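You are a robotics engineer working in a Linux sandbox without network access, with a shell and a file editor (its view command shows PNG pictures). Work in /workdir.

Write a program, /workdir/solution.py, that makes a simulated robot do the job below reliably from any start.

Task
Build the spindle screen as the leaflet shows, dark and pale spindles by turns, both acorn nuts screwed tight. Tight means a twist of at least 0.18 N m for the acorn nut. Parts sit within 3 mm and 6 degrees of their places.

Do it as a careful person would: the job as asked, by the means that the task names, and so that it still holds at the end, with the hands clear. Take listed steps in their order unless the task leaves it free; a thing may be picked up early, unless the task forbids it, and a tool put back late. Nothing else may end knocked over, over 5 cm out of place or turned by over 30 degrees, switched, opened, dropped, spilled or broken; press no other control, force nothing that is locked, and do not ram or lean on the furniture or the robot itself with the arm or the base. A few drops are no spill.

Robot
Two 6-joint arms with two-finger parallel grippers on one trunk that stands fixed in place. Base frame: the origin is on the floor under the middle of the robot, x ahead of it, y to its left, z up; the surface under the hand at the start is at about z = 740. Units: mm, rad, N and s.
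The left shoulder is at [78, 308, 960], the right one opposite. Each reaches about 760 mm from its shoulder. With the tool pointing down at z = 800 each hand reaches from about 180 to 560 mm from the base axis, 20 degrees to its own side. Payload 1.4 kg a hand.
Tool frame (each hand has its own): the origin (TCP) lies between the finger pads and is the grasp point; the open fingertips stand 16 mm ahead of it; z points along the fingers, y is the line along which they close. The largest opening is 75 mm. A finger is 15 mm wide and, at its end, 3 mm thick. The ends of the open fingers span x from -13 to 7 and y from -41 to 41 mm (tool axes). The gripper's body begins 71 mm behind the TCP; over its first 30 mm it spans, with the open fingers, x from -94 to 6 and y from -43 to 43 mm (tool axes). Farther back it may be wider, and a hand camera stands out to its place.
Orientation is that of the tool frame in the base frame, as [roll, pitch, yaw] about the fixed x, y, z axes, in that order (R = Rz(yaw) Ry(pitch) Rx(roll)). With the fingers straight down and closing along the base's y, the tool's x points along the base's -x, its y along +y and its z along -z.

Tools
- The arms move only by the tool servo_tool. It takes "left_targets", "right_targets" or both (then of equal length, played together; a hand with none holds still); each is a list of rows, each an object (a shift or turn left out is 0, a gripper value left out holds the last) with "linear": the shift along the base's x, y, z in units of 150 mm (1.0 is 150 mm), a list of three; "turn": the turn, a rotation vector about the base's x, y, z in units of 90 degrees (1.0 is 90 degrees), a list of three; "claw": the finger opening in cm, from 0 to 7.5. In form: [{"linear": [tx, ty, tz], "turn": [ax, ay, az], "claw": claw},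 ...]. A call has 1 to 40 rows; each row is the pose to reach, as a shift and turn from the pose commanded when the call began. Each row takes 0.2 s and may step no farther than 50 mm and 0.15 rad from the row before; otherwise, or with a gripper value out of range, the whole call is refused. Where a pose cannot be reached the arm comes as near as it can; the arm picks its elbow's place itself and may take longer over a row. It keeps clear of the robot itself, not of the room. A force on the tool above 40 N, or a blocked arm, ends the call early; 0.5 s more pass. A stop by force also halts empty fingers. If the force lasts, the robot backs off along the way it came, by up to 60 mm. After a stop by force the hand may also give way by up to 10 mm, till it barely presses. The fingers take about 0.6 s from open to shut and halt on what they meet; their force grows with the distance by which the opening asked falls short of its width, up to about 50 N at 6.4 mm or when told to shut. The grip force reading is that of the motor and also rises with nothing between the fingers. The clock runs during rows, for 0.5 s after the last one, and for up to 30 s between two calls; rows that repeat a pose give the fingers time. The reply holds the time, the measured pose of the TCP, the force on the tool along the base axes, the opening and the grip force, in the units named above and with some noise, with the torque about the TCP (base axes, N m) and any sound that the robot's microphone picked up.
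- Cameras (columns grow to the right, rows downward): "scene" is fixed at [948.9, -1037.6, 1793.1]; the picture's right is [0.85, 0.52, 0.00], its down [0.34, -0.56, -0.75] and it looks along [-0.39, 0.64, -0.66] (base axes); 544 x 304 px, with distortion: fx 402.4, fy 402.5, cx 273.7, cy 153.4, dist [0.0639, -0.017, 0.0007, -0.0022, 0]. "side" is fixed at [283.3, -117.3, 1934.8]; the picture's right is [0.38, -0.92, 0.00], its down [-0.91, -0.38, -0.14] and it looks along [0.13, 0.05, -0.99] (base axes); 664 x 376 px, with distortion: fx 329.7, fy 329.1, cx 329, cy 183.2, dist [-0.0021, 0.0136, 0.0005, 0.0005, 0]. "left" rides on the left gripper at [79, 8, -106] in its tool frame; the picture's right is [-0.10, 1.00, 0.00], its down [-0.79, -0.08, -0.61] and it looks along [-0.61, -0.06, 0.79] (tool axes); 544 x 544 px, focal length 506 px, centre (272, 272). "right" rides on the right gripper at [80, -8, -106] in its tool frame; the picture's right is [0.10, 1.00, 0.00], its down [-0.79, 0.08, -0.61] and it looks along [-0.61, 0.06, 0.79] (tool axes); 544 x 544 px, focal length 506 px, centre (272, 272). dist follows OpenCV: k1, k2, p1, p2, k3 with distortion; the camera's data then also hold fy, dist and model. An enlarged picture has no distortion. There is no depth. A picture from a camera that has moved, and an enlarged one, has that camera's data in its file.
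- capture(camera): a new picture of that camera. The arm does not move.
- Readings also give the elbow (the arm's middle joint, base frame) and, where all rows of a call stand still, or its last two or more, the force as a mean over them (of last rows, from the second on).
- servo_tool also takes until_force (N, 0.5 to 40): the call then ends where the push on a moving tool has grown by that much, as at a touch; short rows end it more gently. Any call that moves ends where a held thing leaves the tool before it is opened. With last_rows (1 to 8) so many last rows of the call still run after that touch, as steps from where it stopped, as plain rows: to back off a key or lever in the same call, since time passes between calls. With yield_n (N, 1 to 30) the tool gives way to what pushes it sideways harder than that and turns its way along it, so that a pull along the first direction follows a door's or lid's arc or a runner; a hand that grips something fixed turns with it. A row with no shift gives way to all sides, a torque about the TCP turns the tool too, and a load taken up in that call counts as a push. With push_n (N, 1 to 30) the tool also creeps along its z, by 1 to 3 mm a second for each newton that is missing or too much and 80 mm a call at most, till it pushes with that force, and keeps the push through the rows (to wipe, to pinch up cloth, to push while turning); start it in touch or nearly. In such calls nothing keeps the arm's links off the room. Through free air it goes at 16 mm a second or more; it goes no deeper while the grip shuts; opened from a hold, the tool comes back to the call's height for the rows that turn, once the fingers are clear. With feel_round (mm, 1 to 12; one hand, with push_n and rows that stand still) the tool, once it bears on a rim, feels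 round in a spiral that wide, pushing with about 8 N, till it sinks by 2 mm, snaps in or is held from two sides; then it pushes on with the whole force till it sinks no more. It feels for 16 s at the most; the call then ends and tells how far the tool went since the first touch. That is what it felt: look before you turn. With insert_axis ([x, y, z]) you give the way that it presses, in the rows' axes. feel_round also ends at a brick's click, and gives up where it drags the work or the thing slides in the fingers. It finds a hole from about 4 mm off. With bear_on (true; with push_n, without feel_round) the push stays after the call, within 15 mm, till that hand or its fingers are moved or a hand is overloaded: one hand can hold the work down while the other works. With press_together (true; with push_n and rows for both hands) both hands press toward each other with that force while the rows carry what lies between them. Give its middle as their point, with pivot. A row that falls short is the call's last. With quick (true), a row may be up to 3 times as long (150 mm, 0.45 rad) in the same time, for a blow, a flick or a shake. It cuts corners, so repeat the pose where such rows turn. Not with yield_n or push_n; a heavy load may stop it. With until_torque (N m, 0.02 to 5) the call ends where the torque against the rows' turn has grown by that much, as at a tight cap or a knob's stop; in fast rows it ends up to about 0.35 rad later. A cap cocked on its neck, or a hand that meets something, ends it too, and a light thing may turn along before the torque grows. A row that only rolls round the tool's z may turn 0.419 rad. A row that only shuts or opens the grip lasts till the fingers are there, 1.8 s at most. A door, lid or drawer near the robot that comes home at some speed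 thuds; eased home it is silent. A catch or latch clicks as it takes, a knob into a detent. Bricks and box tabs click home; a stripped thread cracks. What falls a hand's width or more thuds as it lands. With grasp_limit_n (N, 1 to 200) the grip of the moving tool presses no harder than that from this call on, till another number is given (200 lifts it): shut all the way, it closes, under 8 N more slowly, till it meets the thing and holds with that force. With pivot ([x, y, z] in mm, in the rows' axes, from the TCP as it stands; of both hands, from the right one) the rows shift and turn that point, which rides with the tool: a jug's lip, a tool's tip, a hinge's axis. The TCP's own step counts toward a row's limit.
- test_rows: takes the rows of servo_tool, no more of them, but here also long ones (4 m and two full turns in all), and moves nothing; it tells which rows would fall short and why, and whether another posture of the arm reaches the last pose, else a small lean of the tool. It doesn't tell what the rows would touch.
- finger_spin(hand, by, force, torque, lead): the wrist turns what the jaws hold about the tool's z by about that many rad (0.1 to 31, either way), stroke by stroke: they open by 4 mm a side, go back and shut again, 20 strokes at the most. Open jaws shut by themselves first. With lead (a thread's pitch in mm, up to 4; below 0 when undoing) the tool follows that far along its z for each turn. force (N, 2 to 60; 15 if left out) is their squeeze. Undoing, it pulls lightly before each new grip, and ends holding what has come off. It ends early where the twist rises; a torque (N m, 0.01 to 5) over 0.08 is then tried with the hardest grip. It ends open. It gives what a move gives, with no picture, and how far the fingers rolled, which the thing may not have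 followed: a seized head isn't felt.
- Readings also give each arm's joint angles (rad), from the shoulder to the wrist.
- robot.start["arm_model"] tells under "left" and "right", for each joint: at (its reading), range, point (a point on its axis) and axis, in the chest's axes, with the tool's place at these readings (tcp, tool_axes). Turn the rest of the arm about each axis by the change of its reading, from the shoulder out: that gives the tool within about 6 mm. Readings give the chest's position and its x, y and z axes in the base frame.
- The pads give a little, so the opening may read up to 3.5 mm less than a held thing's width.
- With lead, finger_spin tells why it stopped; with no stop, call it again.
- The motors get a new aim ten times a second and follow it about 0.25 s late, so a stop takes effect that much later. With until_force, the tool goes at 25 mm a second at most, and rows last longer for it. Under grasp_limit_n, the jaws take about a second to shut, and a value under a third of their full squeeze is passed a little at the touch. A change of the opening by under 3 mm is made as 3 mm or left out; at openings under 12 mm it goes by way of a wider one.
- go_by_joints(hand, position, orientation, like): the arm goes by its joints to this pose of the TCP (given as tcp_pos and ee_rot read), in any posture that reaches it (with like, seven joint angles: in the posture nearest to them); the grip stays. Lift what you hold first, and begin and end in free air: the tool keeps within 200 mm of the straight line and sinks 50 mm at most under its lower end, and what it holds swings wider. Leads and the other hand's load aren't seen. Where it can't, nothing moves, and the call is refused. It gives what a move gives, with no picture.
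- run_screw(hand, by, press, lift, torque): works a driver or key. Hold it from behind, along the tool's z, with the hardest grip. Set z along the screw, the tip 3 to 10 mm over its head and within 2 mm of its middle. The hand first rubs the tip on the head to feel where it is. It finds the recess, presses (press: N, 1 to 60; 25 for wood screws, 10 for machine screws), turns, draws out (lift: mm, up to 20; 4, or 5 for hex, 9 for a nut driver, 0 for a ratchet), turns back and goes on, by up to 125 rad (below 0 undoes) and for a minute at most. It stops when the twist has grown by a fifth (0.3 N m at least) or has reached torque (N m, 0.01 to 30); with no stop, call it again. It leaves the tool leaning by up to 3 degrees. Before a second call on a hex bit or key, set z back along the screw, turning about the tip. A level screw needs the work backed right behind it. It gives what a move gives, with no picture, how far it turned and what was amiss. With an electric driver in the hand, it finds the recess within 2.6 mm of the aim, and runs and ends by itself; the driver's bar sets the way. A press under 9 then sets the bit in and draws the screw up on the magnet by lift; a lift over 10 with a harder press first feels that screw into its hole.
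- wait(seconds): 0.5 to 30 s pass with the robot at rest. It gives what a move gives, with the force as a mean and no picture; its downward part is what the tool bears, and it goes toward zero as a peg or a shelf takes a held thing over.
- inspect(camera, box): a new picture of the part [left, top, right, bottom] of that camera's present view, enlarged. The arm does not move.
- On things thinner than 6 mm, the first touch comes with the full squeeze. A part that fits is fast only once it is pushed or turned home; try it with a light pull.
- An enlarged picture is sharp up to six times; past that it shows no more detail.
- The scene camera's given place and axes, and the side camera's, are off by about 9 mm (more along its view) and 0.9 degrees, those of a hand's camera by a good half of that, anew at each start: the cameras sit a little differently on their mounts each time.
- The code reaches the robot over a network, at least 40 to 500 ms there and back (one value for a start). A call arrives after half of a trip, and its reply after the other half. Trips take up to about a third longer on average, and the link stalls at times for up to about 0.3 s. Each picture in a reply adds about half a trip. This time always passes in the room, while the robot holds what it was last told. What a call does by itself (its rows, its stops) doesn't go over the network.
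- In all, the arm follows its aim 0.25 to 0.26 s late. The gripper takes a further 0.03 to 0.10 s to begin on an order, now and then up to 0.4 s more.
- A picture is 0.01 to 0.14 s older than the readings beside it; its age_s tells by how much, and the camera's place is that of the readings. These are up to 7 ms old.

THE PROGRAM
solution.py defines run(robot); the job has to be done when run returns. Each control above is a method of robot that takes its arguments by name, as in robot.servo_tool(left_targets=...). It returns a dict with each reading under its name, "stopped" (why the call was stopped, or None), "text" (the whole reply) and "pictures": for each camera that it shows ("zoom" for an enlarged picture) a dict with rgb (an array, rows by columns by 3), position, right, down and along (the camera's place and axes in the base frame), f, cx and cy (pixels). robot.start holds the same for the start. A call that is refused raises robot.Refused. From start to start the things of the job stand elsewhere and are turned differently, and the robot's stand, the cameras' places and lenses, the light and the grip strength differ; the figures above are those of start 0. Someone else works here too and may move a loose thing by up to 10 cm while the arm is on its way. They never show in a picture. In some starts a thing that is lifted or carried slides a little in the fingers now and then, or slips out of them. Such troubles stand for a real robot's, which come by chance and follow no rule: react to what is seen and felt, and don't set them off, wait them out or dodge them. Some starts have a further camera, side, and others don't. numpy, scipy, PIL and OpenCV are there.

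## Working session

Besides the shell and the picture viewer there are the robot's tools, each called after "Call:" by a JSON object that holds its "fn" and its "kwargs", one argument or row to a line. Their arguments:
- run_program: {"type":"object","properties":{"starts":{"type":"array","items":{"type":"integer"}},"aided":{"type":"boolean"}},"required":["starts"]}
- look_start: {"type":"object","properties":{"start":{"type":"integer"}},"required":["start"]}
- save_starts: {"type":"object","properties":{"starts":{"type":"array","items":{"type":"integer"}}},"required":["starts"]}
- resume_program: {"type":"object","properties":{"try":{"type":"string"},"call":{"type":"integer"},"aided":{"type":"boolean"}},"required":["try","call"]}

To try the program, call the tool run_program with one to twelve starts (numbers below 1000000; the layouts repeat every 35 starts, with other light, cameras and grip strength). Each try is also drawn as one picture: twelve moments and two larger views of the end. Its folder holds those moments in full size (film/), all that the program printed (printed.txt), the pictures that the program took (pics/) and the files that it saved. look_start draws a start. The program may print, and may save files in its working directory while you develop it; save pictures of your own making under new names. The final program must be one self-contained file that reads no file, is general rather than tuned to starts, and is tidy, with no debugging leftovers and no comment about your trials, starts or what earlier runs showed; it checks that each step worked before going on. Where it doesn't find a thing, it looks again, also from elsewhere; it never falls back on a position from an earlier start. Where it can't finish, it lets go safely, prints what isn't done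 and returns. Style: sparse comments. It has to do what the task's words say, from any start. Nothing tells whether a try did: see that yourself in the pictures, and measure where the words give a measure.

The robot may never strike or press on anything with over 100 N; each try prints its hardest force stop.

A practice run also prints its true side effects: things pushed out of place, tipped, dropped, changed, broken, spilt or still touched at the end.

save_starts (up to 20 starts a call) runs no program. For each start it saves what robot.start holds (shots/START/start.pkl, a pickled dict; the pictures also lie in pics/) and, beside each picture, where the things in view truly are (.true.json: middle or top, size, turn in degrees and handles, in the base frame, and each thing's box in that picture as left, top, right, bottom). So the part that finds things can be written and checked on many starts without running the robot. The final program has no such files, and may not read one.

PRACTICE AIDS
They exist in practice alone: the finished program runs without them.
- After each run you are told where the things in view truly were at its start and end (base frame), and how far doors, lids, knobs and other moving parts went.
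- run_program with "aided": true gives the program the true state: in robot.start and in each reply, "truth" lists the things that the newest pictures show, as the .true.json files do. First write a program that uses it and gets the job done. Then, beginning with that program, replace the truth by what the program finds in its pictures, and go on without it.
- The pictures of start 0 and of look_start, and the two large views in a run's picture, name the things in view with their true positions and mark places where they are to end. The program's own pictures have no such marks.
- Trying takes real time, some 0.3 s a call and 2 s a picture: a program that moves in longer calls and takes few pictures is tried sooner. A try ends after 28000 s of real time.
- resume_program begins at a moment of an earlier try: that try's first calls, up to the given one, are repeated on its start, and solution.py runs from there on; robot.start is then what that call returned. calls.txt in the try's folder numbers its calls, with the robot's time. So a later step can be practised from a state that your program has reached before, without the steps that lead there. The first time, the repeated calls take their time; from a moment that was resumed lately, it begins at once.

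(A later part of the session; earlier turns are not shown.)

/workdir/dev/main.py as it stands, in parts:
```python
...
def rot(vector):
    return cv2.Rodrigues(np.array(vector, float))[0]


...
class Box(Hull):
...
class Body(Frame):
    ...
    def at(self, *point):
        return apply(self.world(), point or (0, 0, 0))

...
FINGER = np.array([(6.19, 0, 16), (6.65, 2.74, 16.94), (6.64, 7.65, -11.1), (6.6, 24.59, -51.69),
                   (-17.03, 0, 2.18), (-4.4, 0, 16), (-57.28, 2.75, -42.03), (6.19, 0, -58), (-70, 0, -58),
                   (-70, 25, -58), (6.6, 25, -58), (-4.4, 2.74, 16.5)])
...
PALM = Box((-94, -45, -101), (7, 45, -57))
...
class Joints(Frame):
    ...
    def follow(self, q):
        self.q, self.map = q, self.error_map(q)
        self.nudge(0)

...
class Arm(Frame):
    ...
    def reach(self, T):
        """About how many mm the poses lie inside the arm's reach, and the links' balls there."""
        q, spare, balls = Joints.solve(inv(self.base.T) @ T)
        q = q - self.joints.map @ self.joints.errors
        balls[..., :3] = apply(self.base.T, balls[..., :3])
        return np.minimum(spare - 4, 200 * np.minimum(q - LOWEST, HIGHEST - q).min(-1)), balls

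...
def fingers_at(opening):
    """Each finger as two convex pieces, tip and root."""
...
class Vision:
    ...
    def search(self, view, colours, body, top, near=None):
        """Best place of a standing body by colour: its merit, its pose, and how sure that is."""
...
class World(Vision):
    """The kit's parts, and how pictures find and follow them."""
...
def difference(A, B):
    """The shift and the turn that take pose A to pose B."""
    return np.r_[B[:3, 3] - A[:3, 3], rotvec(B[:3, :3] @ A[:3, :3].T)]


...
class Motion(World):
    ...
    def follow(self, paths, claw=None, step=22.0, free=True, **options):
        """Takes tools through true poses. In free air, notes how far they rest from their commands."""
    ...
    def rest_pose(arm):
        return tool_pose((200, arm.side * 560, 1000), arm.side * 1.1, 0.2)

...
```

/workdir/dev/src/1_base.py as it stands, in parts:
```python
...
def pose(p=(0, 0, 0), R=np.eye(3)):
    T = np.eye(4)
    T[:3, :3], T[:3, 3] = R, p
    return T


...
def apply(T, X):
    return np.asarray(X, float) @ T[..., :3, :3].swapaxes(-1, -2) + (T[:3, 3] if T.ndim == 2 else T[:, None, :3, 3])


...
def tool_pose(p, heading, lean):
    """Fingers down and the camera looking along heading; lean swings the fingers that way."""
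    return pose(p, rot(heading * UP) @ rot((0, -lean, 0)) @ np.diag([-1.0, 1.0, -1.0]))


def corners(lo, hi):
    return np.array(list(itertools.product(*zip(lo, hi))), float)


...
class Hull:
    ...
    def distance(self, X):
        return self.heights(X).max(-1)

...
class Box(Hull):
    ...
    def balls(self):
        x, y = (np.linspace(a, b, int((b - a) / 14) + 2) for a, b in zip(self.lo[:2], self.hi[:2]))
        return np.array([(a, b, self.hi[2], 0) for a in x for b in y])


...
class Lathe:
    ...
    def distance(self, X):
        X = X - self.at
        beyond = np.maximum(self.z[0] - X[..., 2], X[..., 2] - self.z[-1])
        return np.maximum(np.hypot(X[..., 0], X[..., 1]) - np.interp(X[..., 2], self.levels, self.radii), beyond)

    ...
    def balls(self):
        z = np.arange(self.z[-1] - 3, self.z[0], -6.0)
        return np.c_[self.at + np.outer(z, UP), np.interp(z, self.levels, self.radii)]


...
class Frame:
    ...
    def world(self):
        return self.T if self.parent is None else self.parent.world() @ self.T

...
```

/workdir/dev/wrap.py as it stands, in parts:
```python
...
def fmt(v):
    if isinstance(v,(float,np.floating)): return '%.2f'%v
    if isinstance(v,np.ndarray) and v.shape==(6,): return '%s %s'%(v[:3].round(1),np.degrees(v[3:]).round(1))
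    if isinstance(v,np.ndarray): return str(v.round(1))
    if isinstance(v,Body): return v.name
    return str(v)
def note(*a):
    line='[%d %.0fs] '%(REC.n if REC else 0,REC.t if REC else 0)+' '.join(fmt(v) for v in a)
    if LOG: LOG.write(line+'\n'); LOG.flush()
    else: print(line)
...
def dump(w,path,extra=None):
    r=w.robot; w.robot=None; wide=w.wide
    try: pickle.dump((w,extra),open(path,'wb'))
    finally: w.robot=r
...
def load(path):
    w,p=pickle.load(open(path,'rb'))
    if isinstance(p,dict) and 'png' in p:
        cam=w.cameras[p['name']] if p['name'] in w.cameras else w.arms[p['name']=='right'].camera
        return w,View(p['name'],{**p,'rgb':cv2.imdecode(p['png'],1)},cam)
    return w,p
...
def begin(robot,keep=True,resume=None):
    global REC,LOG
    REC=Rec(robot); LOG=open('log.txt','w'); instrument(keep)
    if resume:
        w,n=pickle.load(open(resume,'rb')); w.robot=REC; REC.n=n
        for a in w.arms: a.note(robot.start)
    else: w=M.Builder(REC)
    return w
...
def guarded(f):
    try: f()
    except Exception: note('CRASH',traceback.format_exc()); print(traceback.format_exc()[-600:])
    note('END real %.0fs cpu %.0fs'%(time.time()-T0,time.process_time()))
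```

View /tmp/m.png

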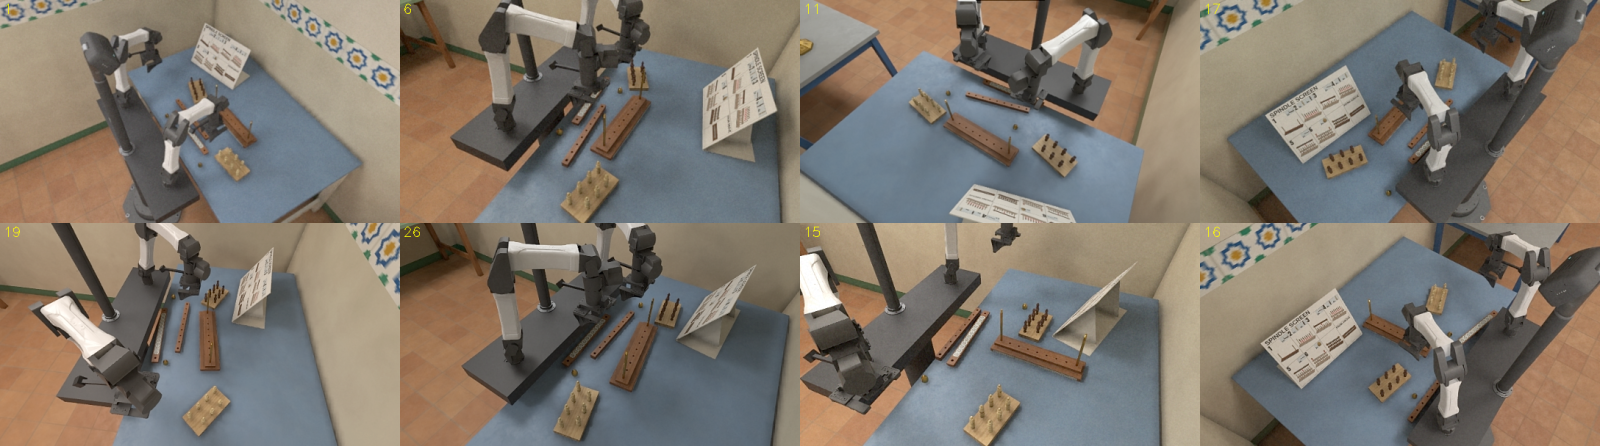

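```bash
cd /workdir; cat > /tmp/t9.py <<'EOF'
import sys; sys.path.insert(0,'/workdir/dev')
from util import *
import re
st=pickle.load(open('shots/11/start.pkl','rb')); w=World(st); a=w.arms[0]; a.joints.errors[:]=0
rows=[]
for f in sorted(glob.glob('runs/015*/out.pkl')):
    o=pickle.load(open(f,'rb')); print(o[0][1][:500]); 
    for r in o:
        if r is None: continue
        P,t=r; m=re.search(r"row (\d+): ([^;]*);",t)
        k=int(m.group(1))-1 if m else len(P)-1; why=m.group(2)[:40] if m else '-'
        T=P[k]; hb=np.c_[apply(T,a.balls[:,:3]),a.balls[:,3]]; lk=a.reach(T)[1]; B=Box((-300,-400,0),(140,400,920))
        d=lambda b:(B.distance(b[:,:3])-b[:,3])
        rows.append((why,f[-12:-8],k,T[:3,3].round(),round(np.degrees(np.arccos(-T[2,2]))),'hand',d(hb[:3]).min().round(),'cam',d(hb[3:]).min().round(),hb[-1,:3].round(),'palm',B.distance(apply(T,PALM.points)).min().round(),'link',d(lk[4:]).min().round(),lk[-2,:3].round()))
for r in sorted(rows,key=lambda r:(r[0],r[3][2]))[::2]:
    if r[0]!='-' or min(r[6],r[8],r[11])<0: print(*r)
EOF
python /tmp/t9.py | cut -c1-200 | head -70
```

```text
left hand would fall short: row 21, 22, 23 (row 21: the arm would meet the robot's body; short by 5.0 mm and 0.0 rad; no clear posture reaches the last pose from here; it does with the tool turned by 
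left hand would fall short: row 34, 35, 36 (row 34: the arm would meet the robot's body; short by 10.0 mm and 0.0 rad; no clear posture reaches the last pose from here; it does with the tool turned by
- rt11 35 [116. 531. 850.] 30 hand 63.0 cam -19.0 [ 86. 401. 907.] palm 68.0 link 99.0 [  99.  452. 1081.]
the arm would meet the robot's body rt11 20 [236. 104. 760.] 44 hand 24.0 cam 15.0 [175. 235. 783.] palm 21.0 link 5.0 [159. 211. 965.]
the arm would meet the robot's body rt11 14 [284. -60. 760.] 23 hand 91.0 cam 14.0 [ 174. -120.  833.] palm 81.0 link 68.0 [ 265.  -74. 1004.]
the arm would meet the robot's body rt11 22 [220. 189. 760.] 4 hand 50.0 cam 63.0 [223. 268. 882.] palm 35.0 link 46.0 [226. 131. 997.]
the arm would meet the robot's body rt11 21 [228. -84. 760.] 44 hand 43.0 cam 56.0 [216.  59. 783.] palm 33.0 link 14.0 [194.  43. 965.]
the arm would meet the robot's body rt11 21 [228. 290. 760.] 35 hand 41.0 cam 28.0 [188. 158. 806.] palm 30.0 link 42.0 [222. 230. 996.]
the arm would meet the robot's body rt11 31 [148. 443. 760.] 1 hand 52.0 cam -51.0 [105. 369. 877.] palm 46.0 link 46.0 [ 167.  486. 1000.]
the arm would meet the robot's body rt11 22 [220. 418. 760.] 13 hand 50.0 cam 49.0 [175. 519. 854.] palm 27.0 link 46.0 [ 225.  413. 1006.]
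the arm would meet the robot's body rt11 18 [252. 246. 760.] 9 hand 92.0 cam 12.0 [172. 315. 860.] palm 67.0 link 74.0 [ 254.  240. 1004.]
the arm would meet the robot's body rt11 12 [300. -50. 760.] 25 hand 98.0 cam 12.0 [172. -48. 829.] palm 109.0 link 68.0 [ 263.  -38. 1002.]
the arm would meet the robot's body rt11 13 [292. 129. 760.] 49 hand 29.0 cam -2.0 [158. 185. 771.] palm 61.0 link -6.0 [164. 198. 954.]
the arm would meet the robot's body rt11 13 [292.  95. 760.] 25 hand 91.0 cam 12.0 [172.  49. 828.] palm 88.0 link 75.0 [ 256.   90. 1002.]
the arm would meet the robot's body rt11 20 [236. 266. 760.] 33 hand 33.0 cam 8.0 [168. 385. 809.] palm 25.0 link 34.0 [184. 310. 994.]
the arm would meet the robot's body rt11 27 [180. 392. 760.] 6 hand 59.0 cam -5.0 [114. 426. 885.] palm 23.0 link 63.0 [243. 372. 994.]
the arm would meet the robot's body rt26 22 [220. 181. 760.] 57 hand 57.0 cam 81.0 [247. 324. 751.] palm 35.0 link 56.0 [247. 295. 962.]
the arm would meet the robot's body rt26 21 [228. 157. 760.] 40 hand 38.0 cam 43.0 [203. 296. 794.] palm 28.0 link 21.0 [180. 242. 981.]
the arm would meet the robot's body rt26 22 [220. 192. 760.] 5 hand 63.0 cam 15.0 [175. 279. 868.] palm 33.0 link 51.0 [ 231.  172. 1003.]
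the arm would meet the robot's body rt26 13 [292. 370. 760.] 21 hand 101.0 cam 9.0 [169. 360. 837.] palm 103.0 link 69.0 [ 249.  359. 1000.]
the arm would meet the robot's body rt26 13 [292. -66. 760.] 18 hand 109.0 cam 17.0 [177. -36. 843.] palm 106.0 link 76.0 [ 274.  -51. 1004.]
the arm would meet the robot's body rt26 14 [284. 145. 760.] 15 hand 110.0 cam 9.0 [169. 139. 849.] palm 105.0 link 79.0 [ 271.  154. 1005.]
the arm would meet the robot's body rt26 30 [156. 499. 760.] 13 hand 54.0 cam 83.0 [ 99. 517. 893.] palm 52.0 link 61.0 [241. 492. 986.]
the arm would meet the robot's body rt26 18 [252. 367. 760.] 37 hand 26.0 cam 16.0 [143. 454. 801.] palm 32.0 link 32.0 [186. 394. 992.]
the arm would meet the robot's body rt26 22 [220.  98. 760.] 4 hand 60.0 cam 13.0 [173.  15. 869.] palm 33.0 link 54.0 [ 234.  125. 1003.]
the arm would meet the robot's body rt26 15 [276.  31. 760.] 28 hand 76.0 cam 18.0 [178. -56. 822.] palm 67.0 link 70.0 [ 254.   -3. 1001.]
the arm would meet the robot's body rt26 19 [244. 460. 760.] 32 hand 47.0 cam 14.0 [174. 344. 812.] palm 37.0 link 29.0 [191. 393. 989.]
the arm would meet the robot's body rt26 11 [308. 365. 760.] 39 hand 67.0 cam 13.0 [173. 405. 796.] palm 91.0 link 24.0 [204. 364. 980.]
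the arm would meet the robot's body rt26 24 [204. 458. 760.] 15 hand 76.0 cam 53.0 [175. 506. 894.] palm 34.0 link 64.0 [262. 394. 984.]
the arm would meet the robot's body rt11 23 [212. -23. 800.] 56 hand 56.0 cam 82.0 [254. 116. 793.] palm 27.0 link 27.0 [207. 124. 985.]
the arm would meet the robot's body rt11 20 [236. -82. 800.] 25 hand 44.0 cam -1.0 [159.  20. 869.] palm 30.0 link 59.0 [ 205.  -32. 1037.]
the arm would meet the robot's body rt11 14 [284.  91. 800.] 54 hand 28.0 cam 18.0 [178. 191. 797.] palm 49.0 link 16.0 [158. 204. 976.]
the arm would meet the robot's body rt11 29 [164. 215. 800.] 13 hand 61.0 cam -7.0 [106. 221. 933.] palm 29.0 link 80.0 [ 260.  212. 1024.]
the arm would meet the robot's body rt11 11 [308. 106. 800.] 32 hand 84.0 cam 16.0 [176. 139. 852.] palm 101.0 link 70.0 [ 232.  139. 1030.]
the arm would meet the robot's body rt11 22 [220. 422. 800.] 10 hand 53.0 cam 52.0 [178. 521. 898.] palm 28.0 link 86.0 [ 227.  411. 1046.]
the arm would meet the robot's body rt11 22 [220.  58. 800.] 29 hand 48.0 cam 73.0 [239. 190. 858.] palm 31.0 link 75.0 [ 206.  122. 1035.]
the arm would meet the robot's body rt11 28 [172. 489. 800.] 30 hand 12.0 cam 12.0 [172. 355. 856.] palm 29.0 link 47.0 [ 156.  419. 1034.]
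the arm would meet the robot's body rt26 13 [292. 158. 800.] 46 hand 51.0 cam 16.0 [176.  72. 818.] palm 64.0 link 61.0 [ 224.  101. 1021.]
the arm would meet the robot's body rt26 18 [252. 177. 800.] 30 hand 51.0 cam 16.0 [176. 288. 857.] palm 42.0 link 71.0 [ 193.  230. 1031.]
the arm would meet the robot's body rt26 28 [172. 468. 800.] 10 hand 61.0 cam 53.0 [108. 489. 929.] palm 26.0 link 70.0 [ 248.  460. 1030.]
the arm would meet the robot's body rt26 17 [260. 260. 800.] 55 hand 28.0 cam 16.0 [176. 141. 794.] palm 36.0 link 42.0 [ 216.  150. 1002.]
the arm would meet the robot's body rt26 22 [220. 127. 800.] 11 hand 54.0 cam 1.0 [161. 218. 897.] palm 28.0 link 84.0 [ 217.  129. 1044.]
the arm would meet the robot's body rt11 25 [196. 347. 850.] 16 hand 51.0 cam 41.0 [185. 397. 986.] palm 18.0 link 109.0 [ 241.  262. 1070.]
the arm would meet the robot's body rt11 26 [188.  63. 850.] 45 hand 10.0 cam -69.0 [ 61. 131. 871.] palm -12.0 link 72.0 [ 101.  137. 1062.]
the arm would meet the robot's body rt11 24 [204. 194. 850.] 52 hand 23.0 cam 39.0 [199. 339. 854.] palm 12.0 link 76.0 [ 184.  296. 1061.]
the arm would meet the robot's body rt11 13 [292. 149. 850.] 54 hand 29.0 cam 18.0 [178. 239. 847.] palm 56.0 link 66.0 [ 151.  244. 1026.]
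the arm would meet the robot's body rt11 24 [204.  54. 850.] 8 hand 24.0 cam 56.0 [236. 150. 954.] palm -0.0 link 67.0 [ 195.   39. 1094.]
the arm would meet the robot's body rt26 33 [132. 445. 850.] 5 hand 44.0 cam 18.0 [117. 349. 958.] palm 32.0 link 91.0 [ 132.  469. 1093.]
the arm would meet the robot's body rt26 23 [212. 406. 850.] 33 hand 17.0 cam -37.0 [ 77. 383. 900.] palm 23.0 link 84.0 [ 133.  369. 1078.]
the arm would meet the robot's body rt26 27 [180.  81. 850.] 1 hand 48.0 cam 28.0 [102.  47. 968.] palm 13.0 link 82.0 [ 222.  104. 1089.]
the arm would meet the robot's body rt26 24 [204. 207. 850.] 21 hand 31.0 cam -13.0 [143.  99. 927.] palm 12.0 link 63.0 [ 201.  185. 1095.]
the arm would meet the robot's body rt26 24 [204. 194. 850.] 17 hand 35.0 cam -4.0 [137.  98. 936.] palm 13.0 link 70.0 [ 203.  187. 1096.]
the arm would meet the robot's body rt26 26 [188. 263. 850.] 7 hand 61.0 cam 35.0 [124. 226. 975.] palm 21.0 link 120.0 [ 245.  300. 1084.]
the arm would meet the robot's body rt26 26 [188. 340. 850.] 24 hand 20.0 cam -9.0 [ 83. 411. 921.] palm -0.0 link 74.0 [ 149.  346. 1092.]
the arm would meet the robot's body rt11 34 [124. 182. 900.] 6 hand 66.0 cam 67.0 [  56.  110. 1007.] palm 36.0 link 109.0 [ 142.  202. 1144.]
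the arm would meet the robot's body rt11 33 [132. 129. 900.] 49 hand 56.0 cam -29.0 [117. 273. 911.] palm 12.0 link 127.0 [  85.  265. 1095.]
the arm would meet the robot's body rt11 32 [140. 202. 900.] 7 hand 67.0 cam 64.0 [  53.  151. 1004.] palm 36.0 link 113.0 [ 157.  217. 1145.]
the arm would meet the robot's body rt11 30 [156. 204. 900.] 44 hand 60.0 cam 32.0 [200. 340. 923.] palm 16.0 link 82.0 [ 186.  284. 1123.]
the arm would meet the robot's body rt26 27 [180. 264. 900.] 1 hand 61.0 cam 78.0 [ 197.  348. 1018.] palm 35.0 link 105.0 [ 175.  217. 1140.]
the arm would meet the robot's body rt26 31 [148. 326. 900.] 3 hand 59.0 cam 81.0 [ 103.  260. 1021.] palm 33.0 link 100.0 [ 177.  376. 1137.]
the arm would meet the robot's body rt26 33 [132. 199. 900.] 16 hand 70.0 cam 47.0 [ 15. 202. 987.] palm 33.0 link 121.0 [ 121.  208. 1145.]
the arm would meet the robot's body rt11 20 [236. 271. 960.] 30 hand 128.0 cam 76.0 [ 103.  288. 1016.] palm 86.0 link 197.0 [ 153.  281. 1190.]
the arm would meet the robot's body rt11 30 [156. 331. 960.] 8 hand 115.0 cam 143.0 [ 109.  383. 1087.] palm 83.0 link 151.0 [ 215.  286. 1192.]
the arm would meet the robot's body rt11 35 [116.  73. 960.] 50 hand 114.0 cam 27.0 [-29.  72. 967.] palm 71.0 link 122.0 [  12.   46. 1171.]
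the arm would meet the robot's body rt26 27 [180. 426. 960.] 44 hand 120.0 cam 42.0 [125. 293. 982.] palm 76.0 link 163.0 [ 114.  327. 1170.]
```

```bash
cd /workdir; cat > solution.py <<'EOF'
import sys; sys.path.insert(0,'/workdir/dev')
from wrap import *
def run(robot):
    w=begin(robot); out=[]; rng=np.random.default_rng(int(robot.start['left_tcp_pos'][1]*10))
    def job():
        w.follow({arm:[tool_pose((*arm.world()[:2,3],1015),0,0.35),w.rest_pose(arm)] for arm in w.arms},step=30)
        a=w.arms[0]; w.follow({a:[tool_pose((400,250,980),-0.3,0.5)]},claw=50)
        while len(out)<300:
            rail=len(out)%3>0
            p=np.array([300,rng.uniform(-60,300) if rail else rng.uniform(-100,560),757 if rail else rng.uniform(750,880)])
            T=tool_pose(p,rng.choice([-1,-1,1])*rng.normal(1.57,.1),rng.uniform(-.4,.6)) if rail else tool_pose(p,rng.uniform(-2,2),rng.uniform(-.8,.9))
            if rail: T[:3,:3]=rot((0,rng.uniform(0,.6),0))@T[:3,:3]
            P=np.array([pose((-4*k,0,0))@T for k in range(52)]); ok=a.reach(P)[0]>8
            if not ok[8:25].all(): continue
            P=P[8:8+(np.r_[ok[8:],False]).argmin()][:38] if rail else P[0:][ok][::2][:38]
            ch=[difference(a.command,T) for T in P]
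            try: r=robot.test_rows(left_targets=[{'linear':list(c[:3]/150),'turn':list(c[3:]/(np.pi/2))} for c in ch])
            except robot.Refused as e: note('refused',e); out.append(None); continue
            out.append((P,r['text']))
        pickle.dump(out,open('out.pkl','wb'))
    guarded(job)
EOF
```

```text
(no output)
```

Call:
{"fn": "run_program", "kwargs": {
  "starts": [11]
}}

```text
start 11: the program ran to its end; ended at 30 s after 302 calls; force stops 0; side effects: none; picture: runs/016_start11/film.png
truly, at the start (base frame, mm): screen plinth middle [509.0, -23.0, 843.0], turned -92.0 degrees; bobbin spindle middle [488.0, -289.0, 789.0], turned -102.0 degrees; ball spindle middle [387.0, 366.0, 789.0], turned -106.0 degrees; bobbin spindle middle [477.0, -338.0, 789.0], turned -102.0 degrees; ball spindle middle [402.0, 413.0, 789.0], turned -106.0 degrees; ball spindle middle [373.0, 318.0, 789.0], turned -106.0 degrees; bobbin spindle middle [466.0, -387.0, 789.0], turned -102.0 degrees; ball spindle middle [359.0, 270.0, 789.0], turned -106.0 degrees; bobbin spindle middle [456.0, -436.0, 789.0], turned -102.0 degrees; ball spindle middle [447.0, 374.0, 789.0], turned -106.0 degrees; ball spindle middle [433.0, 326.0, 789.0], turned -106.0 degrees; bobbin spindle middle [526.0, -374.0, 789.0], turned -102.0 degrees; ball spindle middle [419.0, 278.0, 789.0], turned -106.0 degrees; bobbin spindle middle [515.0, -423.0, 789.0], turned -102.0 degrees; pierced rail middle [279.0, -60.0, 751.0], turned -78.0 degrees; inlaid rail middle [180.0, -16.0, 751.0], turned 93.0 degrees
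truly, at the end (base frame, mm): screen plinth middle [509.0, -23.0, 843.0], turned -92.0 degrees; bobbin spindle middle [488.0, -289.0, 789.0], turned -102.0 degrees; ball spindle middle [387.0, 366.0, 789.0], turned -106.0 degrees; bobbin spindle middle [477.0, -338.0, 789.0], turned -102.0 degrees; ball spindle middle [402.0, 413.0, 789.0], turned -106.0 degrees; ball spindle middle [373.0, 318.0, 789.0], turned -106.0 degrees; bobbin spindle middle [466.0, -387.0, 789.0], turned -102.0 degrees; ball spindle middle [359.0, 270.0, 789.0], turned -106.0 degrees; bobbin spindle middle [456.0, -436.0, 789.0], turned -102.0 degrees; ball spindle middle [447.0, 374.0, 789.0], turned -106.0 degrees; ball spindle middle [433.0, 326.0, 789.0], turned -106.0 degrees; bobbin spindle middle [526.0, -374.0, 789.0], turned -102.0 degrees; ball spindle middle [419.0, 278.0, 789.0], turned -106.0 degrees; bobbin spindle middle [515.0, -423.0, 789.0], turned -102.0 degrees; pierced rail middle [279.0, -60.0, 751.0], turned -78.0 degrees; inlaid rail middle [180.0, -16.0, 751.0], turned 93.0 degrees
```

```bash
cd /workdir; cat > /tmp/t9.py <<'EOF'
import sys; sys.path.insert(0,'/workdir/dev')
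from util import *
import re
from scipy.optimize import least_squares
st=pickle.load(open('shots/11/start.pkl','rb')); w=World(st); a=w.arms[0]; a.joints.errors[:]=0
B=[];OK=[]
for f in sorted(glob.glob('runs/01[56]*/out.pkl')):
    for r in pickle.load(open(f,'rb')):
        if r is None: continue
        P,t=r; m=re.search(r"row (\d+): ([^;]*);",t)
        if m and 'body' in m.group(2):
            k=int(m.group(1))-1
            if k>0: T=P[k].copy(); T[:3,3]=(P[k,:3,3]+P[k-1,:3,3])/2; B.append(T)
        elif not m: OK.append(P[-1])
B=np.array(B);OK=np.array(OK); print(len(B),len(OK))
def dist(X,x):
    lo=np.array([-300,-x[1],x[2]]);hi=np.array([150,x[1],x[3]]); d=np.maximum(lo-X,X-hi); return np.linalg.norm(np.maximum(d,0),axis=-1)+np.minimum(d.max(-1),0)
def parts(P,x):
    lk=a.reach(P)[1][...,:3]
    palm=np.array([(xx,yy,-80) for xx in(-70,-44,-18) for yy in(-x[10],0,x[10])])
    return np.stack([dist(apply(P,[(-44,0,z) for z in(-115,-140,-166)]),x).min(1)-x[4],dist(apply(P,[a.mount[:3,3]]),x)[:,0]-x[5],dist(apply(P,palm),x).min(1)-x[6],dist(lk[:,4:11],x).min(1)-x[7],dist(lk[:,11],x)-x[8],dist(apply(P,[(-10,0,0),(-25,0,-35)]),x).min(1)-x[9]],1)
x=np.array([0,400,800,900,55,28,45,45,40,30,20.])
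r=least_squares(lambda x:np.r_[parts(B,x).min(1),np.minimum(parts(OK,x).min(1),0)],x,loss='soft_l1',f_scale=3); x=r.x; print(x)
D=parts(B,x); e=D.min(1); print(np.bincount(D.argmin(1)),np.percentile(e,[1,5,25,50,75,95,99]))
for i in np.argsort(-e)[:12]: print(B[i,:3,3].round(),B[i,:3,2],B[i,:3,0],D[i].round())
k=np.abs(B[:,2,3]-757)<.1; ti=np.degrees(np.arcsin(-B[k,0,2])); 
for lo in range(0,35,5): m=(ti>=lo)&(ti<lo+5); print(lo,np.percentile(B[k][m,0,3],[0,25,50,75,100]))
EOF
python /tmp/t9.py | cut -c1-200 | head -70
```

```text
406 68
[  0.   416.43 793.03 853.01  44.16  33.85  64.55  47.    40.    48.89   2.83]
[  0  68 202   0   0 136] [-21.44 -13.66  -3.23   0.19   3.54  13.76  65.74]
[256. 298. 960.] [ 0.64 -0.14 -0.75] [-0.73  0.16 -0.66] [187. 100. 127. 238. 271. 112.]
[240. 271. 960.] [ 0.5  -0.04 -0.86] [-0.86  0.06 -0.51] [195. 125. 132. 261. 279. 100.]
[224. 295. 960.] [ 0.67  0.4  -0.62] [-0.53 -0.32 -0.78] [170.  77. 109. 225. 233.  91.]
[184. 426. 960.] [ 0.23  0.66 -0.71] [-0.24 -0.67 -0.7 ] [176.  93. 113. 227. 256.  72.]
[120.  73. 960.] [ 0.77  0.05 -0.64] [-0.64 -0.04 -0.77] [170.  79. 107. 271. 190.  66.]
[168. 330. 960.] [ 0.19 -0.34 -0.92] [-0.45  0.8  -0.39] [186. 141. 123. 269. 244.  64.]
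[136. 284. 960.] [ 0.09  0.02 -1.  ] [-0.98 -0.18 -0.1 ] [182. 172. 124. 261. 252.  59.]
[160. 331. 960.] [-0.11  0.09 -0.99] [-0.75  0.65  0.14] [177. 190. 122. 294. 246.  58.]
[240. 309. 836.] [ 0.21 -0.02 -0.98] [-0.97  0.11 -0.21] [107.  36.  47. 195. 191.  51.]
[208. 431. 900.] [ 0.2   0.33 -0.92] [-0.48 -0.79 -0.38] [135.  81.  72. 241. 219.  35.]
[232. 337. 900.] [ 0.75 -0.09 -0.65] [-0.65  0.08 -0.76] [113.  22.  53. 187. 191.  55.]
[160. 499. 760.] [-0.22  0.04 -0.98] [-0.96  0.17  0.22] [ 61.  69.  21. 133. 141.  39.]
0 [206. 210. 210. 210. 222.]
5 [202. 202. 206. 206. 222.]
10 [198. 198. 198. 202. 206.]
15 [190. 194. 194. 194. 210.]
20 [186. 186. 186. 190. 206.]
25 [182. 182. 186. 186. 202.]
30 [178. 182. 182. 186. 194.]
```

```bash
cd /workdir; cat > /tmp/t9.py <<'EOF'
import sys; sys.path.insert(0,'/workdir/dev')
from util import *
import re
from scipy.optimize import least_squares
st=pickle.load(open('shots/11/start.pkl','rb')); w=World(st); a=w.arms[0]; a.joints.errors[:]=0
B=[];OP=[]
for f in sorted(glob.glob('runs/01[56]*/out.pkl')):
    for r in pickle.load(open(f,'rb')):
        if r is None: continue
        P,t=r; m=re.search(r"row (\d+): ([^;]*);",t)
        if m and 'body' in m.group(2):
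            k=int(m.group(1))-1
            if k>0: T=P[k].copy(); T[:3,3]=(P[k,:3,3]+P[k-1,:3,3])/2; B.append(T); OP.append(50 if '016' in f else 75)
B=np.array(B);OP=np.array(OP)
def dist(X,x):
    lo=np.array([-300,-x[1],x[2]]);hi=np.array([150,x[1],x[3]]); d=np.maximum(lo-X,X-hi); d=np.linalg.norm(np.maximum(d,0),axis=-1)+np.minimum(d.max(-1),0)
    return np.minimum(d,np.maximum(np.hypot(X[...,0]-60,X[...,1]-300)-x[9],X[...,2]-1010))
def dense(P):
    return np.array([p+(q-p)*t for p,q in itertools.combinations(P,2) for t in np.linspace(0,1,9)])
FP={o:np.vstack([dense(h.points) for h in fingers_at(o)]) for o in(50,75)}
FH={o:np.vstack([dense((FINGER+(0,o/2,0))*(1,s,1)) for s in(1,-1)]) for o in(50,75)}
cube=apply(a.mount,corners((-12,-12,-24),(12,12,0)))
for name,F in(('pieces',FP),('hull',FH)):
    X=np.array([apply(T,F[o]) for T,o in zip(B,OP)]); PX=apply(B,dense(corners((-85,-45,-80),(0,45,-60))))
    def parts(x):
        return np.stack([dist(apply(B,[(-44,0,z) for z in(-115,-140,-166)]),x).min(1)-x[4],dist(apply(B,[apply(a.mount,(0,0,x[8]))]),x)[:,0]-x[5],dist(X,x).min(1)-x[6],dist(PX,x).min(1)-x[7]],1)
    x=np.array([0,420,790,860,45,33,10,10,-5,50.])
    r=least_squares(lambda x:parts(x).min(1),x,loss='soft_l1',f_scale=2); x=r.x; print(name,x)
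    D=parts(x); e=D.min(1); print(np.bincount(D.argmin(1)),np.percentile(e,[1,5,25,50,75,95,99]))
for i in np.argsort(-np.abs(e))[:12]: print(B[i,:3,3].round(),B[i,:3,2],B[i,:3,0],OP[i],D[i].round())
EOF
python /tmp/t9.py | cut -c1-200 | head -70
python - <<'EOF'
import sys; sys.path.insert(0,'/workdir/dev')
from wrap import *
for r in('012_start6','012_start26'):
    w,_=load('/workdir/runs/%s/ov/028.pkl'%r)
    for a in w.arms: print(r,a.name,fmt(difference(a.foot,a.base.T)),np.degrees(a.joints.errors),'true-read',fmt(difference(a.reading,a.world())))
    print([(b.name,b.at().round(1)[:2].tolist()) for b in w.loose if b.known])
EOF
```

```text
pieces [  0.   428.79 794.89 851.03 -34.72  24.13  11.38  17.41 -17.39  48.62]
[  0  64 232 110] [-8.45 -4.27 -1.55  0.04  1.43  4.46  8.73]
hull [  0.   428.55 802.41 849.45  25.61  24.7   10.96  17.42 -16.93  48.89]
[  0  66 223 117] [-9.37 -4.94 -1.53 -0.09  1.56  4.59  9.29]
[120.  73. 960.] [ 0.77  0.05 -0.64] [-0.64 -0.04 -0.77] 75 [156.  93.  84. 119.]
[240. 271. 960.] [ 0.5  -0.04 -0.86] [-0.86  0.06 -0.51] 75 [ 75. -17.  89.  75.]
[192. 276. 900.] [ 0.18 -0.11 -0.98] [-0.84  0.51 -0.21] 75 [ 68. -16.  27.  43.]
[184. 215. 900.] [ 0.02 -0.01 -1.  ] [-0.82  0.58 -0.02] 75 [116. -15.  23.  82.]
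[160. 485. 799.] [ 0.2   0.21 -0.96] [-0.66 -0.7  -0.29] 50 [72. 14. 14. 14.]
[168. 330. 960.] [ 0.19 -0.34 -0.92] [-0.45  0.8  -0.39] 75 [ 47.  82. -14.  -3.]
[112. 450. 758.] [-0.   -0.16 -0.99] [-0.01 -0.99  0.16] 50 [59. 17. 11. 13.]
[216. 406. 850.] [ 0.53  0.13 -0.84] [-0.82 -0.19 -0.55] 75 [65. 10. 33. 40.]
[152. 326. 900.] [-0.03 -0.05 -1.  ] [-0.48 -0.88  0.06] 75 [62. -9.  4.  8.]
[200. 287. 900.] [ 0.06 -0.23 -0.97] [ 0.26 -0.94  0.24] 75 [59. 90.  9. 20.]
[192. 266. 765.] [ 0.01 -0.01 -1.  ] [-0.83  0.55 -0.02] 50 [57. -9. -3. -1.]
[136. 129. 900.] [ 0.12 -0.74 -0.66] [-0.11  0.65 -0.75] 75 [24. -9. 23. 55.]
012_start6 left [12.1 -3.8 -0.8] [-0.4 -0.8  0. ] [ 0.06  0.53  0.2   4.11 -1.12  3.63  0.02  0.09  0.47  0.48] true-read [-2.9 14.9 -6.8] [ 5.1  2.7 -2.9]
012_start6 right [-12.1   3.4   1.3] [ 0.1 -1.2  0.1] [ 0.28  0.34  0.02 -1.3   1.67  0.91  0.05  0.08  0.41  0.45] true-read [-12.9  -0.9  -1. ] [-0.7  0.1 -0.8]
[('plinth', [416.4, 4.9]), ('pierced rail', [292.2, -114.0]), ('dark rack', [352.7, 360.6]), ('pale rack', [442.6, -355.2]), ('nut', [190.5, -167.9]), ('nut', [311.3, 214.3])]
012_start26 left [ 3.3 -0.7  1.5] [-0.2 -0.8 -0.1] [-0.24  0.15  0.05  0.12 -1.9   0.12  0.05  0.06  0.3   0.24] true-read [2.4 4.  1.7] [ 1.9 -0.6  0.2]
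012_start26 right [-15.7   2.8   2.5] [-0.  -0.8  0.1] [ 0.33  0.4  -0.18 -4.17  1.7   0.27  0.03  0.06  0.46  0.38] true-read [ -9.4 -13.3   0.9] [-3.7 -1.1 -0.1]
[('plinth', [419.3, 67.7]), ('pierced rail', [271.5, 121.3]), ('dark rack', [443.6, 404.1]), ('pale rack', [361.0, -305.3]), ('nut', [249.5, -176.7]), ('nut', [288.6, 385.8])]
```

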